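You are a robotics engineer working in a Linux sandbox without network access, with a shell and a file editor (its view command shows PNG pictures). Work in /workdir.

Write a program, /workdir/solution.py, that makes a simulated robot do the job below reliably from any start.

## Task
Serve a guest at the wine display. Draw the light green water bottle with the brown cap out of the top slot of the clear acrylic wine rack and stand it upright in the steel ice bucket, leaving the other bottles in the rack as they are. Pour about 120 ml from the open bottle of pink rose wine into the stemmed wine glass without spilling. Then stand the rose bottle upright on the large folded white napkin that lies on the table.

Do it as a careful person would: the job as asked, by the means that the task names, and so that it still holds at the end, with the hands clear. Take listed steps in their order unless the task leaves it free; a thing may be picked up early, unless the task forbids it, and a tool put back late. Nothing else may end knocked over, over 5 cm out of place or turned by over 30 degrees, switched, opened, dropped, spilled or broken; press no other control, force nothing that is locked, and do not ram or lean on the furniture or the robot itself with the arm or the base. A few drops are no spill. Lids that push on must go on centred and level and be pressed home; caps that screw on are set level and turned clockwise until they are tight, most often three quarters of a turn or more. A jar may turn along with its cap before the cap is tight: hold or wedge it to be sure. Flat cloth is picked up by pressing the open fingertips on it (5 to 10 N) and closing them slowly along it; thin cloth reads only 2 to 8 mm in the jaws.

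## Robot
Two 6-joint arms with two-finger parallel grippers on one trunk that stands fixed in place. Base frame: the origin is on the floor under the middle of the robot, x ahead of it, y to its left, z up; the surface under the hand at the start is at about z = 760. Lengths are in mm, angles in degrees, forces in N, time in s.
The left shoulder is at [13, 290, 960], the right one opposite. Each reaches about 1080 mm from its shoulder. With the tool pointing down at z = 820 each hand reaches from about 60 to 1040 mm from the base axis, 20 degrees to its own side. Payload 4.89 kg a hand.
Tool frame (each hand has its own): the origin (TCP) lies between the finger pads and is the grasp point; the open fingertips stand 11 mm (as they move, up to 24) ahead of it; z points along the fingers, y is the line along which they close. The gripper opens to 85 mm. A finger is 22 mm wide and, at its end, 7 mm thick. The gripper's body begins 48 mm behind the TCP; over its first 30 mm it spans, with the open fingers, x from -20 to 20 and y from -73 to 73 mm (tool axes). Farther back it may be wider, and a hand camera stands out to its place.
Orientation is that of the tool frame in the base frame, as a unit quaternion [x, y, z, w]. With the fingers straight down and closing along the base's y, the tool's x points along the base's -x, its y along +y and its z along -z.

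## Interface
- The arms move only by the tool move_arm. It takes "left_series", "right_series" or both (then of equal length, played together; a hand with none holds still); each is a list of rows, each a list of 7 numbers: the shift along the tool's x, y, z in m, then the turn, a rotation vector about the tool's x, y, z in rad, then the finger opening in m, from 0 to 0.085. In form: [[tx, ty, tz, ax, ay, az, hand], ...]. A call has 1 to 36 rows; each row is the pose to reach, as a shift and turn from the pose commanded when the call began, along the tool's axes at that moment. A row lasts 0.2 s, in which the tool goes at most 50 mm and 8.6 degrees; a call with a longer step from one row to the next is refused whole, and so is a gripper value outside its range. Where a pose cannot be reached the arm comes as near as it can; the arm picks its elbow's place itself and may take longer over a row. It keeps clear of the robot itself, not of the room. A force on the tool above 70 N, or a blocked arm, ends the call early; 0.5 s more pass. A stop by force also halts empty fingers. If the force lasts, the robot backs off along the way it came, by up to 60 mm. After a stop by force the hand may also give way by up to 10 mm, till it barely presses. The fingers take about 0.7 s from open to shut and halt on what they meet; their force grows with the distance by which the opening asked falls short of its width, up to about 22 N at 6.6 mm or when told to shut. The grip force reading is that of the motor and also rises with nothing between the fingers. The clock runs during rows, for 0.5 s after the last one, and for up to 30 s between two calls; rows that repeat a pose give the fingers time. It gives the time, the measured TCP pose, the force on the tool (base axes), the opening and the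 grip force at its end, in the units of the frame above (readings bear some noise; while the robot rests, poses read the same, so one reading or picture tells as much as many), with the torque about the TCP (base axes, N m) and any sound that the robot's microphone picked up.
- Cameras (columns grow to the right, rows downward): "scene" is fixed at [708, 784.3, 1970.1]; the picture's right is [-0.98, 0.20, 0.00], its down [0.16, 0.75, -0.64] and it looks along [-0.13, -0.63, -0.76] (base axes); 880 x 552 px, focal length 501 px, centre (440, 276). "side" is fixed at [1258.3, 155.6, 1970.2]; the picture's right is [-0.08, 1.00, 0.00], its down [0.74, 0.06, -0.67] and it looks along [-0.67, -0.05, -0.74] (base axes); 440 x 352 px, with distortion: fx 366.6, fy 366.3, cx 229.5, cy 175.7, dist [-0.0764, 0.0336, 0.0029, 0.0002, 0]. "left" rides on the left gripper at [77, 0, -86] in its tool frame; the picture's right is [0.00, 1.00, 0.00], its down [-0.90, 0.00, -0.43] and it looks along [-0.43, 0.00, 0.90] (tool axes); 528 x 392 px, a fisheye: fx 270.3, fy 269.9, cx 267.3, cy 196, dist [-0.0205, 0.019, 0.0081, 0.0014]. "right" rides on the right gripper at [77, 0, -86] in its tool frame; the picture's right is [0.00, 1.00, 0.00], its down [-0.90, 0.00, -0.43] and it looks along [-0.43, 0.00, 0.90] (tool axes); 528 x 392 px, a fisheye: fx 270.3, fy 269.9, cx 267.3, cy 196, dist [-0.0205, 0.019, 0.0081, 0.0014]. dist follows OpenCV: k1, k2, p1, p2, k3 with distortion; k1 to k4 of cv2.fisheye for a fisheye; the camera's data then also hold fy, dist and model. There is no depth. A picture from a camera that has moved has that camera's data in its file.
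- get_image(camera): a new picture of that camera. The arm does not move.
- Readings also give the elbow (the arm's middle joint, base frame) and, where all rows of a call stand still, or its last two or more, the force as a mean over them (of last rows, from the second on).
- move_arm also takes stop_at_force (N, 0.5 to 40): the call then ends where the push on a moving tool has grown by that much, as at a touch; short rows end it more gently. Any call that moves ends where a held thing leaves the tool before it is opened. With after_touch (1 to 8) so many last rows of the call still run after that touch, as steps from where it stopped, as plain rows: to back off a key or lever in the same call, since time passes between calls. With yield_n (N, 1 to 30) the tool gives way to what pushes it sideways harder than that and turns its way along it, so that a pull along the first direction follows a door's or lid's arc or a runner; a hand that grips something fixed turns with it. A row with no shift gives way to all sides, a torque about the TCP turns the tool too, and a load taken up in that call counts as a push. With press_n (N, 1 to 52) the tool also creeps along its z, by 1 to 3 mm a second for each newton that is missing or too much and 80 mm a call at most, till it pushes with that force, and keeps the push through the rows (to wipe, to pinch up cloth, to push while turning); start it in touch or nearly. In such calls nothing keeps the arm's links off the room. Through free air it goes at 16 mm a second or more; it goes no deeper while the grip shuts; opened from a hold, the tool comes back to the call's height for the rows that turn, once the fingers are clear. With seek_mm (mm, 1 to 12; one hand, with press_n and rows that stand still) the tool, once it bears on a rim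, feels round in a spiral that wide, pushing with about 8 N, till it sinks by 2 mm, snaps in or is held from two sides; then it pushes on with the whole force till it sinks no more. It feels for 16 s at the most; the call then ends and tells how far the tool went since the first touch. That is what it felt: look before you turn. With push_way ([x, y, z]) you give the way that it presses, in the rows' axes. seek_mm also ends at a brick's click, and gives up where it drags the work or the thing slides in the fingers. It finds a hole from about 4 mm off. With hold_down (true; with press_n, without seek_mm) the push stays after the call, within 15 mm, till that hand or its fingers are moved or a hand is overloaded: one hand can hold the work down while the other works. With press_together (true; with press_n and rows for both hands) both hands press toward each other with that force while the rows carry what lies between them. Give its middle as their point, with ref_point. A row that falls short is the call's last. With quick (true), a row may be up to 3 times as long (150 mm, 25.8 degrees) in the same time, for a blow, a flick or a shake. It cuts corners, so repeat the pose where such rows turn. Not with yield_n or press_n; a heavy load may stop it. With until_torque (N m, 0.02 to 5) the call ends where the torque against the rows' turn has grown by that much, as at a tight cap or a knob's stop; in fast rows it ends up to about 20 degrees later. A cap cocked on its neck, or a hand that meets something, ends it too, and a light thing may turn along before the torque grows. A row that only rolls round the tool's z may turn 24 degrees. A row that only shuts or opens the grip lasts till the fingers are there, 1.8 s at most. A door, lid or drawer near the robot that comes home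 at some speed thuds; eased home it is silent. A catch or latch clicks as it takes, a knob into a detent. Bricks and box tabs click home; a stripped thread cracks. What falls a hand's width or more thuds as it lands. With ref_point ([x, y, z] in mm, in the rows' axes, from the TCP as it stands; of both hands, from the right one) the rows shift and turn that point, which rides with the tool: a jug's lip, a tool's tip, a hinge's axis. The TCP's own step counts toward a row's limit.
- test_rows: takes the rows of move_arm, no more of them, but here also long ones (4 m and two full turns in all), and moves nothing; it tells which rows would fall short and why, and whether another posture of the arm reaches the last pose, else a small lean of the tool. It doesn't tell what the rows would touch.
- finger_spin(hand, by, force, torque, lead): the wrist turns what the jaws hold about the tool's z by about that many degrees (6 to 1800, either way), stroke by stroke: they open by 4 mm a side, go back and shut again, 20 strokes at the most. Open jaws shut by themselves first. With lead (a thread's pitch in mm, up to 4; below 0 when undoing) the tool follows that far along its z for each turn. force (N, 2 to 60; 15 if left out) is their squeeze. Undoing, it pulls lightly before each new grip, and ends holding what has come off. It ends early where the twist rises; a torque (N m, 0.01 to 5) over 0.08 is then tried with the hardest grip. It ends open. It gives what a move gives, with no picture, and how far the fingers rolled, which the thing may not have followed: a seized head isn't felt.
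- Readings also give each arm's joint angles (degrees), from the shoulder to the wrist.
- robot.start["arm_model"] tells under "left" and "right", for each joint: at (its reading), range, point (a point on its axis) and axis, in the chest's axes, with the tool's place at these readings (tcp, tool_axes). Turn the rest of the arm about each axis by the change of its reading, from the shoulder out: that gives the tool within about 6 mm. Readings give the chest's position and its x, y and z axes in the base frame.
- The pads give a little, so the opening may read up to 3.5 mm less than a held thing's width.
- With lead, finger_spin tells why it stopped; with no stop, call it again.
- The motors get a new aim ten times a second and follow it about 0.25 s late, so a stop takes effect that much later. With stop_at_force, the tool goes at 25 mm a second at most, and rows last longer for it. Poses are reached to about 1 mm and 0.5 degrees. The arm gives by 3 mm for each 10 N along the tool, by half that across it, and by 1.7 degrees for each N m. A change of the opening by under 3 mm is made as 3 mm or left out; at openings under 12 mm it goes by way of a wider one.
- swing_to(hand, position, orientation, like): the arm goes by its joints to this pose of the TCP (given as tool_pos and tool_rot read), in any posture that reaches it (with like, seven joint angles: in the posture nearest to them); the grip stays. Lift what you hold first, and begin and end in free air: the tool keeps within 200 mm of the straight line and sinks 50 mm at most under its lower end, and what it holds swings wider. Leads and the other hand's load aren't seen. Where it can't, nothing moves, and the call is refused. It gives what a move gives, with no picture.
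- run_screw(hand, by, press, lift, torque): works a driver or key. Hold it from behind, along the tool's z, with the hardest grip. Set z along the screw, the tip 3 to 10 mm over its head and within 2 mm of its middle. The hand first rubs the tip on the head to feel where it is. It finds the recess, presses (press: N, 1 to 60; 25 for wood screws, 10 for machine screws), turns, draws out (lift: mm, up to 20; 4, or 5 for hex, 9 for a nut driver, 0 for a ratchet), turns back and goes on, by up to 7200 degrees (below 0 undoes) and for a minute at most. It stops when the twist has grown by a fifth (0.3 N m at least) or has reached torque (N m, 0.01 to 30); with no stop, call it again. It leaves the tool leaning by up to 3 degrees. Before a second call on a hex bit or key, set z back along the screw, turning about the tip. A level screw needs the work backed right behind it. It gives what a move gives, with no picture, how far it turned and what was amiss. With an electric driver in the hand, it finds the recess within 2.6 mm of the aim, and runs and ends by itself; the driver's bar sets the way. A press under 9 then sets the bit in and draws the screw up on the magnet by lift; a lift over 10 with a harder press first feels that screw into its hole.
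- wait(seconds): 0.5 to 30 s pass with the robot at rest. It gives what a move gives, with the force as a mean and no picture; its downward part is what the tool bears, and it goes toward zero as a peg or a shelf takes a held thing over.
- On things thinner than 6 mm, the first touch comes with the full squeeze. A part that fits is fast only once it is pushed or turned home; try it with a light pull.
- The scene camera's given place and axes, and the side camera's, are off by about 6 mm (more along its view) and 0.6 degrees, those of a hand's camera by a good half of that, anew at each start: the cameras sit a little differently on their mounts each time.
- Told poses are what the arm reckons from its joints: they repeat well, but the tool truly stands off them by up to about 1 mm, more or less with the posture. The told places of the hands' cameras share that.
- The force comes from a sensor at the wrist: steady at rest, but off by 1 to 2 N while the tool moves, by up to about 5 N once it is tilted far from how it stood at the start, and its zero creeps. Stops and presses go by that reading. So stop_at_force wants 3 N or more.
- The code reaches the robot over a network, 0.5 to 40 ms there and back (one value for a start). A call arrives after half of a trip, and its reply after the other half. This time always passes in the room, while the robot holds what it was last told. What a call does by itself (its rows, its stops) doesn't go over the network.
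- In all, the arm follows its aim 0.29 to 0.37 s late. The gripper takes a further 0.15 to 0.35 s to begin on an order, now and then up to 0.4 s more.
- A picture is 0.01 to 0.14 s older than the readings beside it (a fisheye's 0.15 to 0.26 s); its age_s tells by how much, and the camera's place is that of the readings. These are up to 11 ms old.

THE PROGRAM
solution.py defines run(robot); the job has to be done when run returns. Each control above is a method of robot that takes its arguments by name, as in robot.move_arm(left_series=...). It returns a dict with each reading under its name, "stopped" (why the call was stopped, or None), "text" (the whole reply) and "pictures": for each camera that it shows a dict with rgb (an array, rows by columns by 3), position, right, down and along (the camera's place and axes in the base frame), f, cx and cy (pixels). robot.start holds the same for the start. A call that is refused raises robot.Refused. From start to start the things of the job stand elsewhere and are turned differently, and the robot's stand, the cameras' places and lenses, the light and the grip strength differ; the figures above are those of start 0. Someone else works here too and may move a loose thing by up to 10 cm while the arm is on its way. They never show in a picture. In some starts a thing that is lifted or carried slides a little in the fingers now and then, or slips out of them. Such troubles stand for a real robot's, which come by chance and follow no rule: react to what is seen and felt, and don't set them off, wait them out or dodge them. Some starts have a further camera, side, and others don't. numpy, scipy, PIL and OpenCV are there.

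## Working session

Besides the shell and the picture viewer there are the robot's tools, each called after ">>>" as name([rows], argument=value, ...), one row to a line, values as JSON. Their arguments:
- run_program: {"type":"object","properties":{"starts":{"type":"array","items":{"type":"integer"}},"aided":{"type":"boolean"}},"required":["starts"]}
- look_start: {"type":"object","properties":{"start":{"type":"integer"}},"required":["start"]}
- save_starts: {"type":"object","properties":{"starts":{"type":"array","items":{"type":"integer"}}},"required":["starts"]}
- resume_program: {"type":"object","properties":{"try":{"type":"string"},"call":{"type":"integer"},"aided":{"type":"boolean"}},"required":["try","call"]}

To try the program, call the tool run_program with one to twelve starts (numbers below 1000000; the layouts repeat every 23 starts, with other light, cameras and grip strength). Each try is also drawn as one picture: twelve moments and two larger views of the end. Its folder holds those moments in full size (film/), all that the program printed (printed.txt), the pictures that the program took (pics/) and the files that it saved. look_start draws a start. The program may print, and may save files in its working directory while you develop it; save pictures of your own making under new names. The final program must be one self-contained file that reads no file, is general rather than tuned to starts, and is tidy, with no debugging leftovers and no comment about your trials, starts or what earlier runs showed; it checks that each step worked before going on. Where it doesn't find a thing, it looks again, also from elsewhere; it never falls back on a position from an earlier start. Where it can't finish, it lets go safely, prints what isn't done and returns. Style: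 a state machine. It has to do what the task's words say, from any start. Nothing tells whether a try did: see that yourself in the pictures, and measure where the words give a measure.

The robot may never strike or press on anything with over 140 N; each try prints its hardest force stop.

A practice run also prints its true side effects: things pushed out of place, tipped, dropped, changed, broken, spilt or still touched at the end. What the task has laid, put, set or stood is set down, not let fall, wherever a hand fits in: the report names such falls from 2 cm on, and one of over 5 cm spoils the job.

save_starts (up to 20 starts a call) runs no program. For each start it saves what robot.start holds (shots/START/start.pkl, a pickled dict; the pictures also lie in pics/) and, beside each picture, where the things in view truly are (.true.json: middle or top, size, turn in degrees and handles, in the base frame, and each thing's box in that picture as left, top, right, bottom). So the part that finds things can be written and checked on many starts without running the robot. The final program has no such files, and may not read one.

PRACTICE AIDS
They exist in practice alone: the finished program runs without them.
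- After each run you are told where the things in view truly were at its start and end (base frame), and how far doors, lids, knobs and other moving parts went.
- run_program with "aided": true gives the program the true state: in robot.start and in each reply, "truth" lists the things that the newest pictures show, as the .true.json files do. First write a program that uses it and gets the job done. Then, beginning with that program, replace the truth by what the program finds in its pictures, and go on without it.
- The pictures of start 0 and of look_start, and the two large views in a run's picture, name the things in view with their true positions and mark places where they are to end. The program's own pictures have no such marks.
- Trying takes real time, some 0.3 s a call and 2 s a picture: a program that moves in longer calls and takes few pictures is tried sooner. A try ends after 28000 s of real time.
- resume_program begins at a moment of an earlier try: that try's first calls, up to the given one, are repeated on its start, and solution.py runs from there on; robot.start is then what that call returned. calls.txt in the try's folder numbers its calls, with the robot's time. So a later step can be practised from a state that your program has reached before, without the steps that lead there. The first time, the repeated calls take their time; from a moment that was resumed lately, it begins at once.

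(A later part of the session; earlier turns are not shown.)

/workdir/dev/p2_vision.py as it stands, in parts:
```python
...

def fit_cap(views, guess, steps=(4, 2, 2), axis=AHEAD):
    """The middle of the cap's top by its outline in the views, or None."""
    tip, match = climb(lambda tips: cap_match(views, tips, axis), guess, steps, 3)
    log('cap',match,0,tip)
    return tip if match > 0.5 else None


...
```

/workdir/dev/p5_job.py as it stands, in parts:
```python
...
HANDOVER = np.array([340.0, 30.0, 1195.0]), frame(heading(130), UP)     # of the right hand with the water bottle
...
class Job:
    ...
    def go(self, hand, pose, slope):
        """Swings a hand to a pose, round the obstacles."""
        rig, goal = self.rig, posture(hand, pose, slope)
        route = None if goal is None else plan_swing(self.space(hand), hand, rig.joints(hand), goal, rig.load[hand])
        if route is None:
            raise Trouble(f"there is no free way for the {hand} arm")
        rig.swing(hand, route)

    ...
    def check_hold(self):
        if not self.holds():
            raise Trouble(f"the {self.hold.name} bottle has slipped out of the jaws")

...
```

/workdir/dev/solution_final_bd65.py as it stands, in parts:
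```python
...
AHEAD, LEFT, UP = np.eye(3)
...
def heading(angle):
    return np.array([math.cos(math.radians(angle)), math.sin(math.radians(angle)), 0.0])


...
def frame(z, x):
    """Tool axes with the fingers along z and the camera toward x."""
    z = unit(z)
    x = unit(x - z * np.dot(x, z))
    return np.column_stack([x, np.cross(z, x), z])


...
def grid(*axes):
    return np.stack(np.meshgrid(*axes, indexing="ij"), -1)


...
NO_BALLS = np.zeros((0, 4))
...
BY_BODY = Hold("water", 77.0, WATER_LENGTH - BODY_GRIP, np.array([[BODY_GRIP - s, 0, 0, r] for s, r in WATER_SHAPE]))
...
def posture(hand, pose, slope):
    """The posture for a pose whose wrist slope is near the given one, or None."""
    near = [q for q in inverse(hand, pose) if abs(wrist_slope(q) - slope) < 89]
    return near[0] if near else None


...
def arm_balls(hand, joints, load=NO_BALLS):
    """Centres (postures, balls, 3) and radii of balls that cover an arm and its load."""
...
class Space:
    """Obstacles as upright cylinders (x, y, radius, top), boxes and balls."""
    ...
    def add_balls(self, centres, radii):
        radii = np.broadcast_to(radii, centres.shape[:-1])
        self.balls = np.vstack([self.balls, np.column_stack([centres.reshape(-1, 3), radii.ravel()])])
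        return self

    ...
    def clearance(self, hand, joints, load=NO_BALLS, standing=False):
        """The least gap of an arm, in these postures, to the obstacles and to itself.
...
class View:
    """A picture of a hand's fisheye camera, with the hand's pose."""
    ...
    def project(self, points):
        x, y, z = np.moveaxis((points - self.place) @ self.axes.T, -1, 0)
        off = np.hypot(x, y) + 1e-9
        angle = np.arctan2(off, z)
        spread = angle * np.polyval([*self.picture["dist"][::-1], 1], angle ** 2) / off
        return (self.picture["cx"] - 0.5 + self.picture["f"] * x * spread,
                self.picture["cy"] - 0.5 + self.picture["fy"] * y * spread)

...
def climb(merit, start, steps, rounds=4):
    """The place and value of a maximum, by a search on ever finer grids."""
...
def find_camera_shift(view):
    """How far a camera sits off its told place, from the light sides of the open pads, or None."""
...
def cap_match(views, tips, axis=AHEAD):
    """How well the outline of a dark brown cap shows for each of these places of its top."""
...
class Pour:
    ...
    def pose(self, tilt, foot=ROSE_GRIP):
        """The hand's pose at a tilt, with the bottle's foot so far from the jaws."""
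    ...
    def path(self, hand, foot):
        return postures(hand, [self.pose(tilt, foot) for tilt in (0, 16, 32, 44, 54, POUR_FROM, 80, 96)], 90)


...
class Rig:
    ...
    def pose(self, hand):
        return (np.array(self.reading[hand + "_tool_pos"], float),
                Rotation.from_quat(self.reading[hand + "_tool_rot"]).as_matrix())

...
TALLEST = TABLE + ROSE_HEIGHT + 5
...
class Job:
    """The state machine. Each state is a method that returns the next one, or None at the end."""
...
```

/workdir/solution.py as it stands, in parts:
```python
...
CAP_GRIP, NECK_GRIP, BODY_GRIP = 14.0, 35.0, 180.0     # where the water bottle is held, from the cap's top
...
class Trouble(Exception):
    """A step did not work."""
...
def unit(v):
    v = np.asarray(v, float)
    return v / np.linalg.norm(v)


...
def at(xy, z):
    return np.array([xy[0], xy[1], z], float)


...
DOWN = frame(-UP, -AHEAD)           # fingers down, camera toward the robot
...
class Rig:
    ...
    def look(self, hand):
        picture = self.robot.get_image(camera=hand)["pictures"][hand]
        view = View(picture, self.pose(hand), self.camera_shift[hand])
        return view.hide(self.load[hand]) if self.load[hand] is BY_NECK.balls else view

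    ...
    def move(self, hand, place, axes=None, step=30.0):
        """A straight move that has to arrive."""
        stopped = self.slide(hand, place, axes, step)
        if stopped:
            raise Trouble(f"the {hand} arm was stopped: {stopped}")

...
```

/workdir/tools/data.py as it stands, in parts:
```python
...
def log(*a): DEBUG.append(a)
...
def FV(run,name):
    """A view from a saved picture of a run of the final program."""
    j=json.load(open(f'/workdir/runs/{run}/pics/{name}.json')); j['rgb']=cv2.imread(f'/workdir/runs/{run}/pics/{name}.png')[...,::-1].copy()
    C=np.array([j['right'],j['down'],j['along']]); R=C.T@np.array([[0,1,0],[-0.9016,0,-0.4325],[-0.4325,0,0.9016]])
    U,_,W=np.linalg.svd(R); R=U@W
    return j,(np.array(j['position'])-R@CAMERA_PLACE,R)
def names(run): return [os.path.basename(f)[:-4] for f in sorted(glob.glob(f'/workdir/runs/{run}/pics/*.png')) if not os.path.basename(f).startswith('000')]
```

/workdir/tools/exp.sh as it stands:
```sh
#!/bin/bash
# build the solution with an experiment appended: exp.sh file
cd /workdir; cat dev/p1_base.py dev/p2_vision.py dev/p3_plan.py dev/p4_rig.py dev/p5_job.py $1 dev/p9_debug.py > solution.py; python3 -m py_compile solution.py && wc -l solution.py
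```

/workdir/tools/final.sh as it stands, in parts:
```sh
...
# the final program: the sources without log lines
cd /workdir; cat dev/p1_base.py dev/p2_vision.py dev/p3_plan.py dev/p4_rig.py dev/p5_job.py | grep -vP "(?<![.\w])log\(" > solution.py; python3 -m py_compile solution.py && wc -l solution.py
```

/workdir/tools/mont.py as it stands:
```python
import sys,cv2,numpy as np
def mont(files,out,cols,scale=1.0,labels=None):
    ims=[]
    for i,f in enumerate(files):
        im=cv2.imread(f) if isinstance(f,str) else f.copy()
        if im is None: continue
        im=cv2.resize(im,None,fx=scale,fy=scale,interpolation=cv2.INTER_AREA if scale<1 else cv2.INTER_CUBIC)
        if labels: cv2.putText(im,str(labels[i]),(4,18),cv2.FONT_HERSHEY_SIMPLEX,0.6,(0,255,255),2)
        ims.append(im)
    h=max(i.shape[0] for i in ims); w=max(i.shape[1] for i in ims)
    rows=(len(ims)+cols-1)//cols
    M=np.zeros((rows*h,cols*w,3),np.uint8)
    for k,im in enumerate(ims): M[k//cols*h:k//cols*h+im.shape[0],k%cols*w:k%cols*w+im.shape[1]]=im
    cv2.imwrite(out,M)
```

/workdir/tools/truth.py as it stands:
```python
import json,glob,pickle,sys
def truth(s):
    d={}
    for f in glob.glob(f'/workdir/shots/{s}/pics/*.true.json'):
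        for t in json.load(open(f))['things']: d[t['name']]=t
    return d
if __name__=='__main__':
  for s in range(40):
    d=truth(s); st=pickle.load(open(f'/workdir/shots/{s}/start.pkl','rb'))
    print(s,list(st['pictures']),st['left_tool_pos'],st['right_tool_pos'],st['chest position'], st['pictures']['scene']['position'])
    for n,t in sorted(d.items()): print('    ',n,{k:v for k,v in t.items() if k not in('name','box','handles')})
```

```bash
cd /workdir && ls runs/033_start9010/pics/*.png | xargs -n1 basename | tr '\n' ' '; echo; sed -n 874,1098p solution.py; sed -n 1310,1390p solution.py
```

```text
000_left.png 000_right.png 000_scene.png 000_side.png 003_left.png 004_right.png 018_left.png 020_left.png 022_left.png 052_left.png 059_left.png 066_left.png 073_left.png 080_left.png 
    def go(self, hand, pose, slope):
        """Swings a hand to a pose, round the obstacles."""
        rig, goal = self.rig, posture(hand, pose, slope)
        route = None if goal is None else plan_swing(self.space(hand), hand, rig.joints(hand), goal, rig.load[hand])
        if route is None:
            raise Trouble(f"there is no free way for the {hand} arm")
        rig.swing(hand, route)

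    def park(self, hand):
        self.go(hand, (PARKING * MIRROR[hand], DOWN), 0)

    def watch(self, hand, target, busy=None, without=(), taken=()):
        """Takes a free hand to where it sees a target, clear of the postures that the other arm will be busy in.

        Returns whether there is such a place.
        """
        space, around = self.space(hand, without, busy, low=True), self.space(hand)
        options = [joints for joints in plan_watch(space, hand, target, taken) if around.clearance(hand, joints) > 25]
        for joints in options[:12]:
            route = plan_swing(around, hand, self.rig.joints(hand), joints)
            if route:
                self.rig.swing(hand, route)
                return True
        return False

    def search(self, name, hand, views=()):
        """Looks for a thing from one place after another till two views agree on it."""
        views = list(views)
        zones = [self.spots[name]] * 3 + ZONES if name in self.spots else ZONES
        for zone in zones:
            taken = [view.place for view in views]
            if not self.watch(hand, at(zone, TABLE + HEIGHTS[name]), without=[name], taken=taken):
                continue
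            views.append(self.rig.look(hand))
            spot = find_anywhere(name, views, self.spots.get("bucket")) if len(views) > 1 else None
            if spot is not None:
                self.spots[name] = spot
                return
        raise Trouble(f"the {name} is nowhere to be seen")

    def in_place(self, name, hand, slack, strictness=1.0):
        """Looks at a thing again and notes where it is. Returns whether it is still within slack of its last place."""
        last = self.spots[name]
        spot = find_near(name, self.rig.look(hand), last, strictness)
        if spot is not None:
            self.spots[name] = spot
        return spot is not None and apart(spot, last) <= slack

    def take(self, hand, hold):
        """Shuts a hand on a bottle that stands, lies or is held by the other hand, which then lets go."""
        rig = self.rig
        rig.grip(hand, SHUT)
        if abs(rig.width(hand) - hold.width) > 5:
            rig.grip(hand, OPEN)
            raise Trouble(f"the {hold.name} bottle is not properly between the jaws")
        if self.hold:
            self.release()
        self.hand, self.hold, rig.load[hand] = hand, hold, hold.balls

    def release(self):
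        self.hold, self.rig.load[self.hand] = None, NO_BALLS
        self.rig.grip(self.hand, OPEN)

    def holds(self):
        return self.rig.width(self.hand) > 0.6 * self.hold.width

    def check_hold(self):
        if not self.holds():
            raise Trouble(f"the {self.hold.name} bottle has slipped out of the jaws")

    def let_down(self):
        """Lets go of a bottle that has slipped. If the jaws have caught it, it is first lowered till it stands."""
        rig, hand = self.rig, self.hand
        rig.wait(1)
        if rig.width(hand) > 15 and not rig.feel_down(hand, TABLE + self.hold.foot, ROSE_HEIGHT - ROSE_GRIP):
            raise Trouble(f"the {self.hold.name} bottle did not come to stand")
        self.release()

    def withdraw(self, hand, distance=STANDOFF):
        place, axes = self.rig.aim[hand]
        self.rig.move(hand, place - distance * axes[:, 2], step=15)

    # -------------------------------------------------------- looking round

    def survey(self):
        """Both hands look down on the table."""
        rig, views = self.rig, []
        for hand in HANDS:
            self.go(hand, (SURVEY * MIRROR[hand], DOWN), 0)
        for hand in HANDS:
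            view = rig.look(hand)
            shift = find_camera_shift(View(view.picture, view.pose, np.zeros(3)))
            if shift is not None:
                rig.camera_shift[hand] = shift
            views.append(View(view.picture, view.pose, rig.camera_shift[hand]))
        missing = []
        for name in LOOKS:
            spot = find_anywhere(name, views, self.spots.get("bucket"))
            if spot is not None:
                self.spots[name] = spot
            elif name == "bucket" or self.done and name != "tumbler":
                missing.append(name)
        for name in missing:
            hand = "left" if name == "bucket" else "right"
            self.park(other(hand))
            self.search(name, hand, views)
        return self.reach_rose if self.done else self.find_water if self.racked else self.check_water

    # -------------------------------------------------------- the water bottle

    def find_water(self):
        """The left hand finds the cap and lines up in front of it."""
        rig, self.hand = self.rig, "left"
        self.park("right")
        tip = None
        for aside in (-60, -200, 60):
            if tip is None:
                self.go("left", (np.array([470.0, aside, RACK_SLOT]), FACING), 90)
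                tip = spot_cap(rig.look("left"))
        views = []
        for standoff in (110, 45):
            if tip is not None:
                rig.move("left", tip - standoff * AHEAD)
                views.append(rig.look("left"))
                tip = fit_cap(views, tip, (5, 2, 0))
        if tip is None:
            raise Trouble("the brown cap is not to be seen")
        self.cap = tip
        if self.rack is None:
            self.rack = tip
        return self.draw_water

    def draw_water(self):
        """The left hand draws the bottle by its cap till only the heel is left in the rack."""
        rig = self.rig
        if rig.slide("left", self.cap + CAP_GRIP * AHEAD, step=10, stop_at_force=6):
            raise Trouble("the hand met something before the cap")
        self.take("left", BY_CAP)
        self.cap = at((self.rack[0] - DRAWN, self.cap[1]), RACK_SLOT)
        rig.move("left", self.cap + CAP_GRIP * AHEAD, step=10)
        return self.take_body

    def take_body(self):
        """The right hand takes the bottle where it balances, and the left hand lets go."""
        rig = self.rig
        self.check_hold()
        grip = self.cap + BODY_GRIP * AHEAD
        back = grip - 110 * SLANTED[:, 2]
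        self.go("right", (back - 110 * AHEAD, SLANTED), 0)
        rig.move("right", back)
        if rig.slide("right", grip, step=10, stop_at_force=8):
            raise Trouble("the fingers met the water bottle")
        self.take("right", BY_BODY)
        self.withdraw("left", 90)
        return self.turn_water

    def turn_water(self):
        """The right hand brings the bottle out of the rack and upright."""
        rig = self.rig
        self.check_hold()
        self.park("left")
        if rig.aim["right"][0][0] > self.rack[0] - 50:
            rig.move("right", (self.rack[0] - 60, self.cap[1], RACK_SLOT), step=8)
            rig.move("right", (self.rack[0] - 170, self.cap[1], RACK_SLOT + 40), step=20)
        self.racked = False
        rig.move("right", *HANDOVER, step=15)
        return self.hand_over

    def hand_over(self):
        """The left hand takes the upright bottle from above, and the right hand lets go."""
        rig, views = self.rig, []
        self.check_hold()
        tip = HANDOVER[0] + BODY_GRIP * UP
        self.go("left", (tip + 55 * UP, DOWN), 0)
        for above in (55, 25):
            rig.move("left", tip + above * UP)
            views.append(rig.look("left"))
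            tip = fit_cap(views, tip, (3, 3, 4), -UP)
            if tip is None:
                raise Trouble("the cap is not to be seen from above")
        rig.move("left", at(tip, rig.aim["left"][0][2]))
        if rig.slide("left", tip - NECK_GRIP * UP, step=10, stop_at_force=6):
            raise Trouble("the hand met something before the neck")
        self.take("left", BY_NECK)
        self.withdraw("right", 80)
        return self.place_water

    def place_water(self):
        """Lowers the bottle into the bucket, looking at the bucket again on the way."""
        rig, hanging = self.rig, BY_NECK.foot
        self.check_hold()
        self.park("right")
        self.go("left", (at(self.spots["bucket"], TALLEST + hanging + 45), DOWN), 0)
        for above in (0, 40):
            if above:
                rig.move("left", at(self.spots["bucket"], TABLE + BUCKET_HEIGHT + hanging + above))
            if not self.in_place("bucket", "left", 15, 0.7):
                rig.move("left", at(rig.aim["left"][0], TALLEST + hanging + 45))
                if not self.in_place("bucket", "left", 15, 0.7):
                    self.search("bucket", "right")
                    self.park("right")
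                raise Trouble("the bucket is not where it was")
        self.check_hold()
        rig.move("left", at(self.spots["bucket"], rig.aim["left"][0][2]))
        if not rig.feel_down("left", TABLE + BUCKET_FLOOR + hanging):
            raise Trouble("the bottle did not come to stand on the bucket's floor")
        self.release()
        return self.check_water

    def check_water(self):
        """The cap has to show where that of an upright bottle in the bucket would be."""
        rig, tip = self.rig, at(self.spots["bucket"], TABLE + BUCKET_FLOOR + WATER_LENGTH)
        if rig.aim["left"][0][2] > TALLEST:
            self.park("right")
            self.go("left", (at(tip, CARRY_HEIGHT), DOWN), 0)
        for above in (60, 35, 100):
            rig.move("left", at(rig.aim["left"][0], tip[2] + above))
            if fit_cap([rig.look("left")], tip, (6, 6, 0), -UP) is not None:
                rig.move("left", at(rig.aim["left"][0], CARRY_HEIGHT))
                self.done = 1
                return self.survey
        raise Trouble("the water bottle is not to be seen upright in the bucket")

    # -------------------------------------------------------- the rose bottle

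        self.done = 3
        return self.finish

    def finish(self):
        for hand in (other(self.hand), self.hand):
            self.park(hand)
        return None

    # -------------------------------------------------------- when something goes wrong

    def back_off(self):
        """Takes the hands into free air, with the rose bottle upright if it is held."""
        rig = self.rig
        if self.hold and not self.holds():
            self.let_down()
        for hand in HANDS:
            place = rig.aim[hand][0]
            hold = self.hold if hand == self.hand else None
            if hold is ROSE_HOLD and slant(rig.aim[hand]) > 5:
                self.tilt(0, 3.5)
            elif hold is ROSE_HOLD:
                rig.move(hand, at(place, max(place[2], CARRY_HEIGHT)))
            elif hold is BY_NECK:
                rig.move(hand, at(place, max(place[2], TALLEST + WATER_LENGTH + 10)))
            elif hold is None:
                if place[2] < (1400 if self.done == 0 else TALLEST):
                    self.withdraw(hand, 70)
                rig.move(hand, at(rig.aim[hand][0], max(rig.aim[hand][0][2], CARRY_HEIGHT)))

    def recover(self):
        self.back_off()
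        if self.hold is ROSE_HOLD:
            return self.carry_to_glass if self.done < 2 else self.carry_to_napkin
        for hold, state in ((BY_CAP, self.take_body), (BY_BODY, self.turn_water), (BY_NECK, self.place_water)):
            if self.hold is hold:
                return state
        return self.survey if self.done < 3 else None

    def put_down(self, preferred=()):
        """Stands the held bottle on a preferred spot, or else on a free one on the bare table."""
        rig, hand = self.rig, self.hand
        foot = self.foot if self.hold is ROSE_HOLD else self.hold.foot
        space = self.space(hand, low=True)
        front = [np.array([self.rack[0] - before, aside])
                 for aside in sorted(range(-450, 451, 50), key=abs) for before in (350, 280, 210)]
        bare = [spot for spot in front if "napkin" not in self.spots or apart(spot, self.spots["napkin"]) > NAPKIN_SIDE]
        for spot in [*preferred, *bare]:
            if self.hold is BY_NECK:
                above, slope = (at(spot, TALLEST + foot + 45), DOWN), 0
            else:
                plan = plan_side_grip(space, hand, spot)
                above, slope = plan and side_poses(spot, plan[1])[3], 90
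            if above is None or posture(hand, above, slope) is None or space.distance(at(spot, TABLE + 130)) < 70:
                continue
            self.go(hand, above, slope)
            if rig.feel_down(hand, TABLE + foot):
                self.release()
                return
            rig.move(hand, above[0])
        raise Trouble("there is no safe place for the bottle")

    def set_aside(self, reason):
        """Puts the rose bottle down, so that the hand with more room can take it."""
        self.put_down()
        raise Trouble(reason)

    def give_up(self):
        """Leaves a held bottle where it is safe, and takes the hands clear."""
        self.back_off()
        if self.hold is BY_CAP:
            self.rig.move("left", self.rack + CAP_GRIP * AHEAD, step=10)
            self.release()
        elif self.hold:
            self.park(other(self.hand))
            self.put_down([self.spots["napkin"]] if self.hold is ROSE_HOLD else [])
        self.back_off()
        return self.finish()


def run(robot):
    Job(robot).run()
```

View /workdir/runs/033_start9010/film.png

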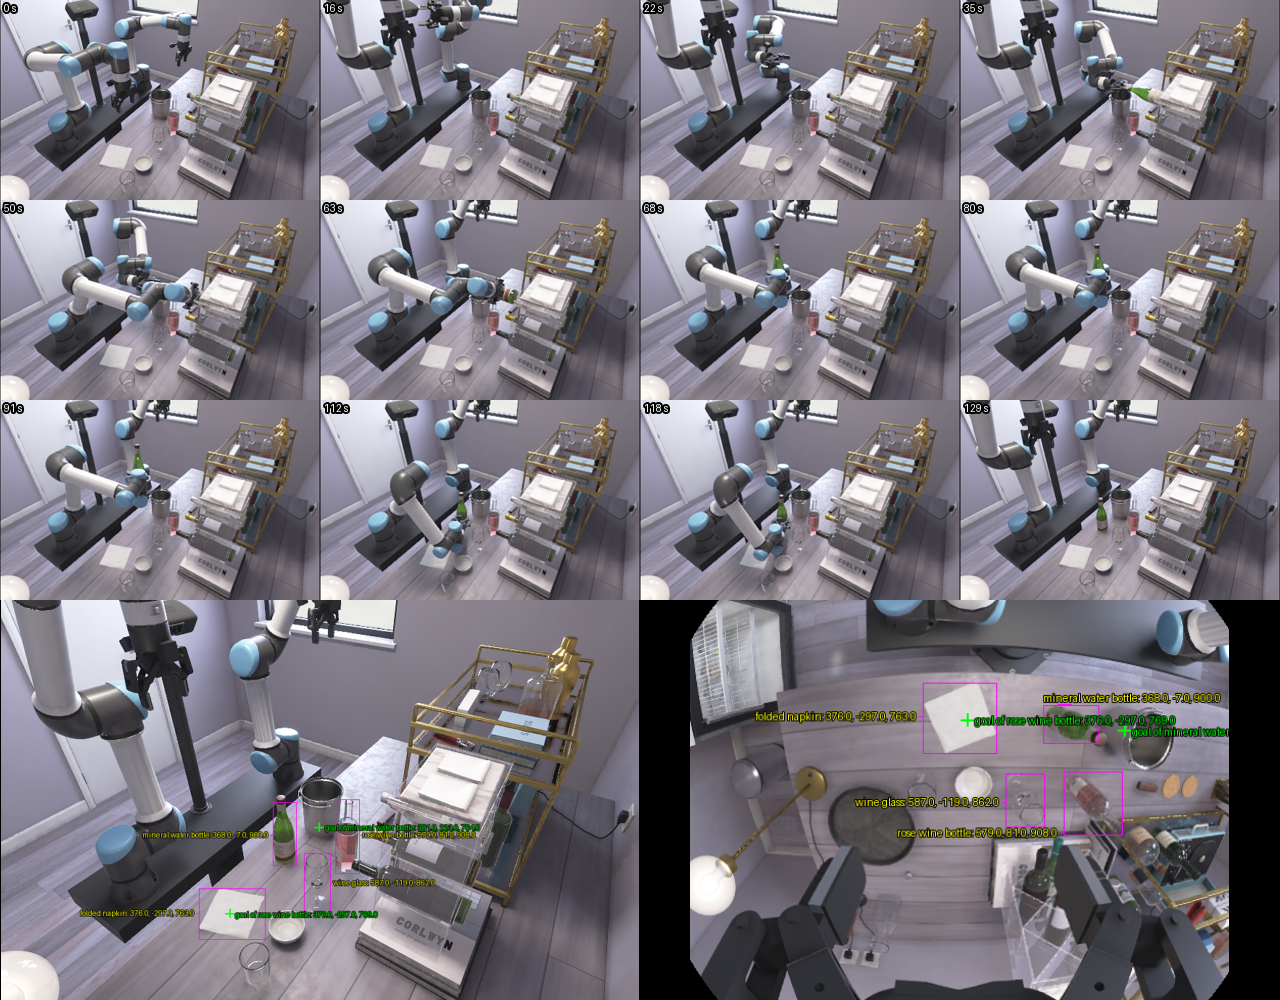

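```bash
cd /workdir && cat > tools/capcheck.py <<'EOF'
exec(open('/workdir/tools/data.py').read())
run='033_start9010'; F={n:FV(run,n) for n in names(run)}
sh=find_camera_shift(View(*F['003_left'],np.zeros(3))); print('shift',sh)
ims=[]
for n in ('052_left','080_left'):
    v=View(*F[n],sh); tip0=np.array([340,30,1375.])
    tip,m=climb(lambda t: cap_match([v],t,-UP),tip0,(3,3,4),3); print(n,v.pose[0],tip,m)
    im=np.ascontiguousarray(F[n][0]['rgb'][...,::-1]); im=cv2.resize(im,None,fx=2,fy=2,interpolation=cv2.INTER_CUBIC)
    if n=='080_left':
      for t,c in ((tip0,(0,255,255)),(tip,(255,0,255))):
        for a in range(0,360,20):
            x,y=v.project(t+15.2*heading(a)); cv2.circle(im,(int(2*x),int(2*y)),1,c,-1)
    ims.append(im[:,130:930])
cv2.imwrite('/workdir/cap9010.png',np.hstack(ims))
EOF
python3 tools/capcheck.py
```

```text
shift [-1.9 -3.3 -1.7]
052_left [ 340.7   30.2 1431.3] [ 339.    42.  1371.4] 0.3086297810077667
080_left [ 340.7   30.1 1431. ] [ 335.    42.  1378.1] 0.3512096405029297
```

View /workdir/cap9010.png

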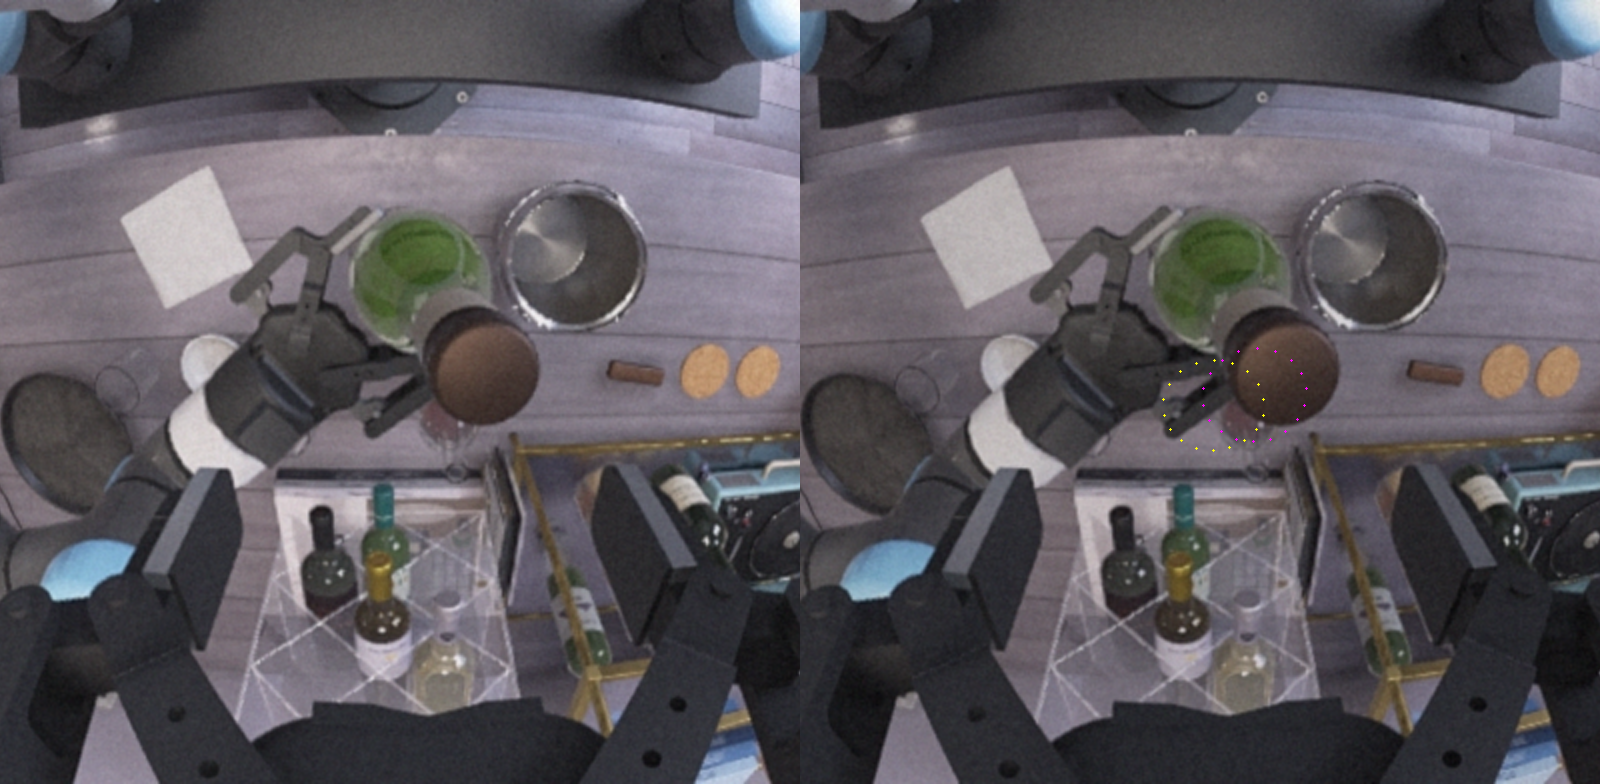

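```bash
cd /workdir && cat > tools/capstats.py <<'EOF'
exec(open('/workdir/tools/data.py').read())
tip0=np.array([340,30,1375.]); H=frame(heading(130),UP)
for d in sorted(sum((glob.glob(f'/workdir/runs/{a}_start*') for a in sys.argv[1:]),[])):
    run=os.path.basename(d); N=[n for n in names(run) if n.endswith('left')]; F={n:FV(run,n) for n in N}
    sh=find_camera_shift(View(*F[N[0]],np.zeros(3)))
    c=[n for n in N if np.linalg.norm(F[n][1][0]-(340,30,1430))<5]
    if not c: print(run,'none'); continue
    v=View(*F[c[0]],sh); t=time.time()
    seeds=tip0+grid(np.arange(-56,57,4.),np.arange(-56,57,4.),np.arange(-48,17,8.)).reshape(-1,3)
    m=cap_match([v],seeds,-UP); s=seeds[np.argmax(m)]
    tip,mm=climb(lambda t: cap_match([v],t,-UP),s,(3,3,4),3)
    px=np.array(v.project(seeds)).T; far=np.linalg.norm(px-np.array(v.project(tip)),axis=1)>30
    print(run,'seed %.2f fit %.2f rival %.2f'%(m.max(),mm,m[far].max()),'off (up, side, along)',H.T@(tip-tip0),'%.2fs'%(time.time()-t))
EOF
python3 tools/capstats.py 030 031 033; grep -n "hand_over" -A22 dev/p5_job.py | sed -n 1,50p
```

```text
030_start7015 seed 1.07 fit 1.42 rival 0.44 off (up, side, along) [3.1 0.7 0.3] 0.17s
030_start7016 seed 1.31 fit 1.38 rival 0.40 off (up, side, along) [-0.4 -2.1  2.7] 0.12s
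030_start7017 seed 1.20 fit 1.40 rival 0.45 off (up, side, along) [ 9.3 -0.7  4.9] 0.12s
030_start7018 seed 1.26 fit 1.32 rival 0.64 off (up, side, along) [ 6.7 -0.2 10.6] 0.17s
030_start7019 seed 1.20 fit 1.35 rival 0.57 off (up, side, along) [0.  1.7 9.9] 0.17s
030_start7020 seed 1.03 fit 1.35 rival 0.48 off (up, side, along) [ 0.9 -2.1  7.4] 0.12s
030_start7021 seed 1.19 fit 1.33 rival 0.42 off (up, side, along) [ 6.2 -0.4  9.9] 0.18s
030_start7022 seed 0.97 fit 1.34 rival 0.43 off (up, side, along) [ 3.1 -1.   8.7] 0.18s
030_start7023 seed 1.15 fit 1.37 rival 0.42 off (up, side, along) [ 6.7 -0.1 12.3] 0.17s
030_start7024 seed 1.27 fit 1.40 rival 0.39 off (up, side, along) [-1.3 -2.3  7.1] 0.13s
030_start7025 seed 1.23 fit 1.39 rival 0.50 off (up, side, along) [ 0.  -1.7  6.2] 0.18s
031_start7026 seed 1.07 fit 1.36 rival 0.53 off (up, side, along) [ 2.2 -0.2  7.6] 0.11s
031_start7027 seed 0.87 fit 1.22 rival 0.51 off (up, side, along) [6.2 0.7 8.1] 0.17s
031_start7028 seed 1.36 fit 1.38 rival 0.48 off (up, side, along) [ 0.  -0.5  5.6] 0.18s
031_start7029 seed 1.34 fit 1.39 rival 0.43 off (up, side, along) [ 4.4  0.2 10.7] 0.17s
031_start7030 seed 0.95 fit 1.43 rival 0.52 off (up, side, along) [ 3.6 -0.5  3. ] 0.17s
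031_start7031 seed 0.92 fit 1.44 rival 0.44 off (up, side, along) [-2.7  0.4  8.8] 0.17s
031_start7032 seed 0.97 fit 1.43 rival 0.44 off (up, side, along) [ 5.3 -2.1  5.3] 0.18s
031_start7033 seed 0.95 fit 1.24 rival 0.42 off (up, side, along) [ 2.7 -0.   8.3] 0.17s
031_start7034 seed 0.83 fit 1.33 rival 0.45 off (up, side, along) [ 4.9 -0.4  6.8] 0.17s
031_start7035 seed 1.16 fit 1.29 rival 0.44 off (up, side, along) [3.6 0.2 9. ] 0.17s
031_start7037 seed 1.22 fit 1.39 rival 0.48 off (up, side, along) [-1.3 -0.6 12.3] 0.17s
033_start9000 seed 1.30 fit 1.41 rival 0.42 off (up, side, along) [ 4.   0.  16.1] 0.17s
033_start9002 seed 0.92 fit 1.39 rival 0.40 off (up, side, along) [ 1.3 -2.2  9.3] 0.17s
033_start9004 seed 0.85 fit 1.27 rival 0.41 off (up, side, along) [ 4.  -1.3  9.8] 0.17s
033_start9006 seed 1.24 fit 1.33 rival 0.42 off (up, side, along) [ 0.   3.2 17.3] 0.17s
033_start9008 seed 1.14 fit 1.28 rival 0.54 off (up, side, along) [ 2.7  1.1 14.8] 0.17s
033_start9010 seed 1.11 fit 1.30 rival 0.48 off (up, side, along) [11.1  1.  23.5] 0.17s
033_start9012 seed 1.03 fit 1.32 rival 0.52 off (up, side, along) [ 6.7 -0.1  7.1] 0.17s
033_start9015 seed 1.20 fit 1.29 rival 0.49 off (up, side, along) [ 6.2  3.2 14.2] 0.17s
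033_start9017 seed 0.97 fit 1.34 rival 0.44 off (up, side, along) [ 8.  -1.4  8.2] 0.17s
033_start9019 seed 0.88 fit 1.49 rival 0.46 off (up, side, along) [ 8.  -0.4  2.1] 0.17s
033_start9021 seed 1.12 fit 1.35 rival 0.47 off (up, side, along) [ 8.4 -1.4 12.9] 0.18s
033_start9022 seed 1.32 fit 1.41 rival 0.41 off (up, side, along) [ 4.4 -1.3  7.2] 0.18s
249:        return self.hand_over
250-
251:    def hand_over(self):
252-        """The left hand takes the upright bottle from above, and the right hand lets go."""
253-        rig, views = self.rig, []
254-        self.check_hold()
255-        tip = HANDOVER[0] + BODY_GRIP * UP
256-        self.go("left", (tip + 55 * UP, DOWN), 0)
257-        for above in (55, 25):
258-            rig.move("left", tip + above * UP)
259-            views.append(rig.look("left"))
260-            tip = fit_cap(views, tip, (3, 3, 4), -UP)
261-            if tip is None:
262-                raise Trouble("the cap is not to be seen from above")
263-        rig.move("left", at(tip, rig.aim["left"][0][2]))
264-        if rig.slide("left", tip - NECK_GRIP * UP, step=10, stop_at_force=6):
265-            raise Trouble("the hand met something before the neck")
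266-        self.take("left", BY_NECK)
267-        self.withdraw("right", 80)
268-        return self.place_water
269-
270-    def place_water(self):
271-        """Lowers the bottle into the bucket, looking at the bucket again on the way."""
272-        rig, hanging = self.rig, BY_NECK.foot
273-        self.check_hold()
```

```bash
cd /workdir && python3 - <<'EOF'
import re
p='dev/p2_vision.py'; s=open(p).read()
old=s[s.index('def fit_cap('):]
old=old[:old.index('\n\n\n')]
print(old)
new=old+'''


def spot_upright_cap(view, guess):
    """The top of the cap of a bottle that is about upright, within a hand's width of a guess, or None."""
    tips = guess + grid(np.arange(-56, 57, 4.0), np.arange(-56, 57, 4.0), np.arange(-48, 17, 8.0)).reshape(-1, 3)
    match = cap_match([view], tips, -UP)
    return fit_cap([view], tips[np.argmax(match)], (3, 3, 4), -UP) if match.max() > 0.7 else None'''
s=s.replace(old,new); open(p,'w').write(s)

p='dev/p5_job.py'; s=open(p).read()
old='''        return self.hand_over

    def hand_over(self):
        """The left hand takes the upright bottle from above, and the right hand lets go."""
        rig, views = self.rig, []
        self.check_hold()
        tip = HANDOVER[0] + BODY_GRIP * UP
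        self.go("left", (tip + 55 * UP, DOWN), 0)
'''
new='''        return self.plumb_water

    def plumb_water(self):
        """The bottle may lean in the jaws. The left hand finds its cap, and the right hand turns it plumb."""
        rig, (grip, axes), tip = self.rig, HANDOVER, None
        self.check_hold()
        for offset in ((0, 0, 55), (45, 45, 75), (-45, 45, 75)):
            if tip is None:
                self.go("left", (grip + BODY_GRIP * UP + offset, DOWN), 0)
                tip = spot_upright_cap(rig.look("left"), grip + BODY_GRIP * UP)
        if tip is None:
            raise Trouble("the cap is not to be seen from above")
        log('lean', tip - grip)
        rig.move("right", grip, Rotation.from_rotvec(np.cross(unit(tip - grip), UP)).as_matrix() @ axes)
        self.cap = grip + np.linalg.norm(tip - grip) * UP
        return self.hand_over

    def hand_over(self):
        """The left hand takes the upright bottle from above, and the right hand lets go."""
        rig, tip, views = self.rig, self.cap, []
        self.check_hold()
'''
assert old in s; s=s.replace(old,new)
old='''                raise Trouble("the cap is not to be seen from above")
        rig.move("left", at(tip, rig.aim["left"][0][2]))'''
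new='''                raise Trouble("the cap is not under the hand")
        log('plumb cap', tip - HANDOVER[0])
        rig.move("left", at(tip, rig.aim["left"][0][2]))'''
assert old in s; s=s.replace(old,new)
open(p,'w').write(s)
EOF
sed -n 1099,1134p solution.py; sed -n 1260,1311p solution.py; sed -n 666,696p solution.py
```

```text
def fit_cap(views, guess, steps=(4, 2, 2), axis=AHEAD):
    """The middle of the cap's top by its outline in the views, or None."""
    tip, match = climb(lambda tips: cap_match(views, tips, axis), guess, steps, 3)
    log('cap',match,0,tip)
    return tip if match > 0.5 else None
    def choose_hand(self):
        """The hand that can take the rose bottle and do what is left with it, and the heading of its grip."""
        options = []
        for hand in ("right", "left"):
            grip = plan_side_grip(self.space(hand, ["rose"], PARKED), hand, self.spots["rose"])
            if grip:
                plans = [grip, plan_side_grip(self.space(hand, ["rose"], PARKED), hand, self.spots["napkin"])]
                if self.done < 2:
                    plans.append(plan_pour(self.space(hand, ["rose", "glass"], PARKED), hand, self.spots["glass"]))
                options.append((min(plan[0] if plan else -100 for plan in plans), hand, grip[1]))
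                if options[-1][0] > 15:
                    break
        if not options:
            raise Trouble("neither hand can get at the rose bottle")
        return max(options)[1:]

    def see_mouth(self, slack):
        """Whether the bottle's mouth shows within slack of its last place. Each height gives it another background."""
        rig, hand, last = self.rig, self.hand, self.spots["rose"]
        for above in (70, 110, 45):
            rig.move(hand, at(rig.aim[hand][0], TALLEST + above))
            spot = find_near("rose", rig.look(hand), last)
            if spot is not None:
                self.spots["rose"] = spot
                return apart(spot, last) <= slack
        return False

    def reach_rose(self):
        """Brings the open hand above the place from which it will close in on the bottle."""
        self.hand, self.angle = self.choose_hand()
        self.park(other(self.hand))
        self.go(self.hand, side_poses(self.spots["rose"], self.angle)[0], 90)
        if not self.see_mouth(12):
            raise Trouble("the rose bottle is not where it was")
        return self.grip_rose

    def carry_to_napkin(self):
        """Takes the bottle above the napkin; the other hand checks that the napkin is still there."""
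        hand, watcher = self.hand, other(self.hand)
        self.check_hold()
        self.park(watcher)
        plan = plan_side_grip(self.space(hand, beside=PARKED), hand, self.spots["napkin"], self.angle)
        if plan is None:
            self.set_aside("this hand has no room at the napkin")
        self.angle = plan[1]
        above, back, grip, lifted = side_poses(self.spots["napkin"], self.angle)
        busy = postures(hand, [lifted] + between(lifted, grip, 4) + between(back, above, 4), 90)
        self.go(hand, lifted, 90)
        if not self.watch(watcher, at(self.spots["napkin"], TABLE), busy):
            self.set_aside("the other hand has no place from which to see the napkin")
        if not self.in_place("napkin", watcher, 15):
            if not self.in_place("napkin", watcher, 15):
                self.search("napkin", watcher)
            raise Trouble("the napkin is not where it was")
        self.follow_slide()
        return self.place_rose

    def napkin_moved(self):
        """Whether the napkin clearly shows elsewhere; the bottle may hide a part of it."""
        last = self.spots["napkin"]
        self.in_place("napkin", other(self.hand), 20, 1.25)
        return apart(self.spots["napkin"], last) > 20

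    def place_rose(self):
        rig, hand = self.rig, self.hand
        standing = TABLE + NAPKIN_HEIGHT + self.foot
        rig.move(hand, at(self.spots["napkin"], CARRY_HEIGHT))
        rig.move(hand, at(self.spots["napkin"], standing + 60), step=25)
        if self.napkin_moved():
            raise Trouble("the napkin is not where it was")
        self.check_hold()
        if not rig.feel_down(hand, standing):
            raise Trouble("the bottle did not come to stand on the napkin")
        self.spots["rose"] = rig.aim[hand][0][:2]
        self.release()
        return self.check_rose

    def check_rose(self):
        rig, hand = self.rig, self.hand
        place, axes = rig.aim[hand]
        rig.move(hand, place - STANDOFF * axes[:, 2], step=15)
        standing = self.see_mouth(20)
        rig.move(hand, at(rig.aim[hand][0], CARRY_HEIGHT))
        off = apart(self.spots["rose"], self.spots["napkin"])
        if not standing or self.napkin_moved() or off > NAPKIN_SIDE / 2 - ROSE_RADIUS:
            raise Trouble("the rose bottle does not stand on the napkin")
        self.done = 3
        return self.finish


def plan_swing(space, hand, start, goal, load=NO_BALLS):
    """Postures to pass through from start to goal, or None. A load keeps its attitude on the way."""
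    need = min(30.0, 0.8 * space.clearance(hand, np.array([start, goal]), load))

    def free(route):
        return all(space.swing_clearance(hand, a, b, load) >= need for a, b in zip([start] + route, route))

    def shifted(joints, shift):
        place, axes = forward(hand, joints)
        return posture(hand, (place + shift, axes), wrist_slope(joints))

    if free([goal]):
        return [goal]
    random = np.random.default_rng(0)
    for attempt in range(600):
        spread = min(1.0, 0.2 + attempt / 150)
        shifts = random.uniform((-250, -200, 0), (100, 200, 400), (2, 3)) * spread
        ends = [start, goal] if attempt % 2 else [start + (goal - start) * random.uniform(0, 1)]
        route = [shifted(joints, shift) for joints, shift in zip(ends, shifts)]
        if all(joints is not None for joints in route) and free(route + [goal]):
            return route + [goal]
    return None


# ---------------------------------------------------------------- the robot

OPEN, SHUT = 85.0, 0.0
SWING_PIECE = 50.0          # longer swings are split, so that they keep to the planned way
```

```bash
cd /workdir && cat > tools/plumbtest.py <<'EOF'
exec(open('/workdir/tools/data.py').read())
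for f in ('p4_rig','p5_job'): exec(open(f'/workdir/dev/{f}.py').read())
grip,axes=HANDOVER
sp=Space(); sp.boxes.append(((185,-700,0),(2000,700,TALLEST)))
for along,side in ((0,0),(10,0),(25,0),(55,0),(-25,0),(25,10),(25,-10)):
    tip=grip+axes@np.array([180,side,along]); R=Rotation.from_rotvec(np.cross(unit(tip-grip),UP)).as_matrix()
    q=posture('right',(grip,R@axes),90); print(along,side,'left over',R@(tip-grip),q,'clear %.0f'%sp.clearance('right',q,BY_BODY.balls,True))
    c,r=arm_balls('right',q,NO_BALLS); s2=Space().add_balls(c,r)
    print('    left clear',[round(s2.clearance('left',posture('left',(grip+BODY_GRIP*UP+o,DOWN),0))) for o in ((0,0,55),(45,45,75),(-45,45,75),(0,0,-35))])
EOF
python3 tools/plumbtest.py
cat > dev/e13.py <<'EOF'


# water part only; on odd tries the first looks are made to fail so that the other viewpoints are tried
_spot=spot_upright_cap
_fail=[0]
def spot_upright_cap(view,guess):
    tip=_spot(view,guess); log('spot',view.pose[0],tip)
    if _fail[0]>0: _fail[0]-=1; return None
    return tip
def run(robot):
    y=robot.T['mineral water bottle'][1]; x=robot.T['wine glass'][0]
    _fail[0]={622:1,576:2}.get(round(x),0)
    job=Job(robot); job.reach_rose=lambda: None
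    job.run()
EOF
tools/exp.sh dev/e13.py
```

```text
0 0 left over [  0.   0. 180.] [16.  14.6 86.6 11.2 24.   0. ] clear 69
1483 solution.pyAttributeError: 'NoneType' object has no attribute 'radians'

The above exception was the direct cause of the following exception:

Traceback (most recent call last):
  File "/workdir/tools/plumbtest.py", line 9, in <module>
    print('    left clear',[round(s2.clearance('left',posture('left',(grip+BODY_GRIP*UP+o,DOWN),0))) for o in ((0,0,55),(45,45,75),(-45,45,75),(0,0,-35))])
                                  ~~~~~~~~~~~~^^^^^^^^^^^^^^^^^^^^^^^^^^^^^^^^^^^^^^^^^^^^^^^^^^^^^
  File "<string>", line 247, in clearance
  File "<string>", line 203, in arm_balls
  File "<string>", line 132, in skeleton
TypeError: loop of ufunc does not support argument 0 of type NoneType which has no callable radians method
```

```bash
cd /workdir && cat > tools/plumbtest.py <<'EOF'
exec(open('/workdir/tools/data.py').read())
for f in ('p4_rig','p5_job'): exec(open(f'/workdir/dev/{f}.py').read())
grip,axes=HANDOVER
sp=Space(); sp.boxes.append(((185,-700,0),(2000,700,TALLEST)))
OFF=((0,0,55),(45,45,75),(-45,45,75),(45,0,75),(0,45,75),(40,-30,75),(0,-45,75),(60,60,55),(0,0,-35),(0,0,70))
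print(OFF)
for o in OFF: print(o,posture('left',(grip+BODY_GRIP*UP+o,DOWN),0))
for along,side in ((0,0),(10,0),(25,0),(55,0),(-25,0),(25,10),(25,-10)):
    tip=grip+axes@np.array([180,side,along]); R=Rotation.from_rotvec(np.cross(unit(tip-grip),UP)).as_matrix()
    q=posture('right',(grip,R@axes),90); print(along,side,'left over',R@(tip-grip),q,'clear %.0f'%sp.clearance('right',q,BY_BODY.balls,True))
    c,r=arm_balls('right',q,NO_BALLS); s2=Space().add_balls(c,r)
    qs=[posture('left',(grip+BODY_GRIP*UP+o,DOWN),0) for o in OFF]
    print('    left clear',[None if x is None else round(s2.clearance('left',x)) for x in qs])
EOF
python3 tools/plumbtest.py
```

```text
((0, 0, 55), (45, 45, 75), (-45, 45, 75), (45, 0, 75), (0, 45, 75), (40, -30, 75), (0, -45, 75), (60, 60, 55), (0, 0, -35), (0, 0, 70))
(0, 0, 55) [38.1 15.1 24.6 39.7 90.  38.1]
(45, 45, 75) None
(-45, 45, 75) [37.   7.6 29.9 37.6 90.  37. ]
(45, 0, 75) None
(0, 45, 75) [33.4 12.7 23.2 35.9 90.  33.4]
(40, -30, 75) None
(0, -45, 75) None
(60, 60, 55) [27.7 13.8 26.5 40.2 90.  27.7]
(0, 0, -35) [38.1  3.  56.7 59.7 90.  38.1]
(0, 0, 70) None
0 0 left over [  0.   0. 180.] [16.  14.6 86.6 11.2 24.   0. ] clear 69
    left clear [79, None, 81, None, 80, None, None, 79, 51, None]
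10 0 left over [ -0.    0.  180.3] [16.1 16.8 85.9  4.9 24.1 -7.1] clear 63
    left clear [79, None, 81, None, 80, None, None, 79, 57, None]
25 0 left over [ -0.1   0.1 181.7] [ 16.3  20.   85.2  -3.8  24.9 -17.3] clear 53
    left clear [79, None, 81, None, 80, None, None, 79, 66, None]
55 0 left over [ -0.5   0.6 188.2] [ 17.1  25.8  84.9 -17.1  28.1 -34.3] clear 14
    left clear [79, None, 81, None, 80, None, None, 79, 81, None]
-25 0 left over [  0.1  -0.1 181.7] [16.3  9.6 88.7 27.2 24.9 17.3] clear 80
    left clear [79, None, 81, None, 80, None, None, 79, 36, None]
25 10 left over [ -0.    0.1 182. ] [ 16.3  20.1  85.   -3.7  25.1 -20.3] clear 53
    left clear [79, None, 81, None, 80, None, None, 79, 65, None]
25 -10 left over [ -0.1   0.  182. ] [ 16.2  19.9  85.3  -3.8  24.8 -14.3] clear 53
    left clear [79, None, 81, None, 80, None, None, 79, 67, None]
```

```bash
cd /workdir && python3 - <<'EOF'
p='dev/p5_job.py'; s=open(p).read()
s=s.replace("((0, 0, 55), (45, 45, 75), (-45, 45, 75))","((0, 0, 55), (55, 60, 55), (-40, 10, 60))")
s=s.replace("self.cap = grip + np.linalg.norm(tip - grip) * UP","self.cap = grip + min(BODY_GRIP, np.linalg.norm(tip - grip)) * UP")
open(p,'w').write(s)
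EOF
sed -i 's/^OFF=.*/OFF=((0,0,55),(55,60,55),(-40,10,60))/' tools/plumbtest.py && python3 tools/plumbtest.py | head -8 && tools/exp.sh dev/e13.py
```

```text
((0, 0, 55), (55, 60, 55), (-40, 10, 60))
(0, 0, 55) [38.1 15.1 24.6 39.7 90.  38.1]
(55, 60, 55) [28.  13.1 27.5 40.5 90.  28. ]
(-40, 10, 60) [40.4 10.2 30.2 40.4 90.  40.4]
0 0 left over [  0.   0. 180.] [16.  14.6 86.6 11.2 24.   0. ] clear 69
    left clear [79, 80, 80]
10 0 left over [ -0.    0.  180.3] [16.1 16.8 85.9  4.9 24.1 -7.1] clear 63
    left clear [79, 80, 80]
1483 solution.py
```

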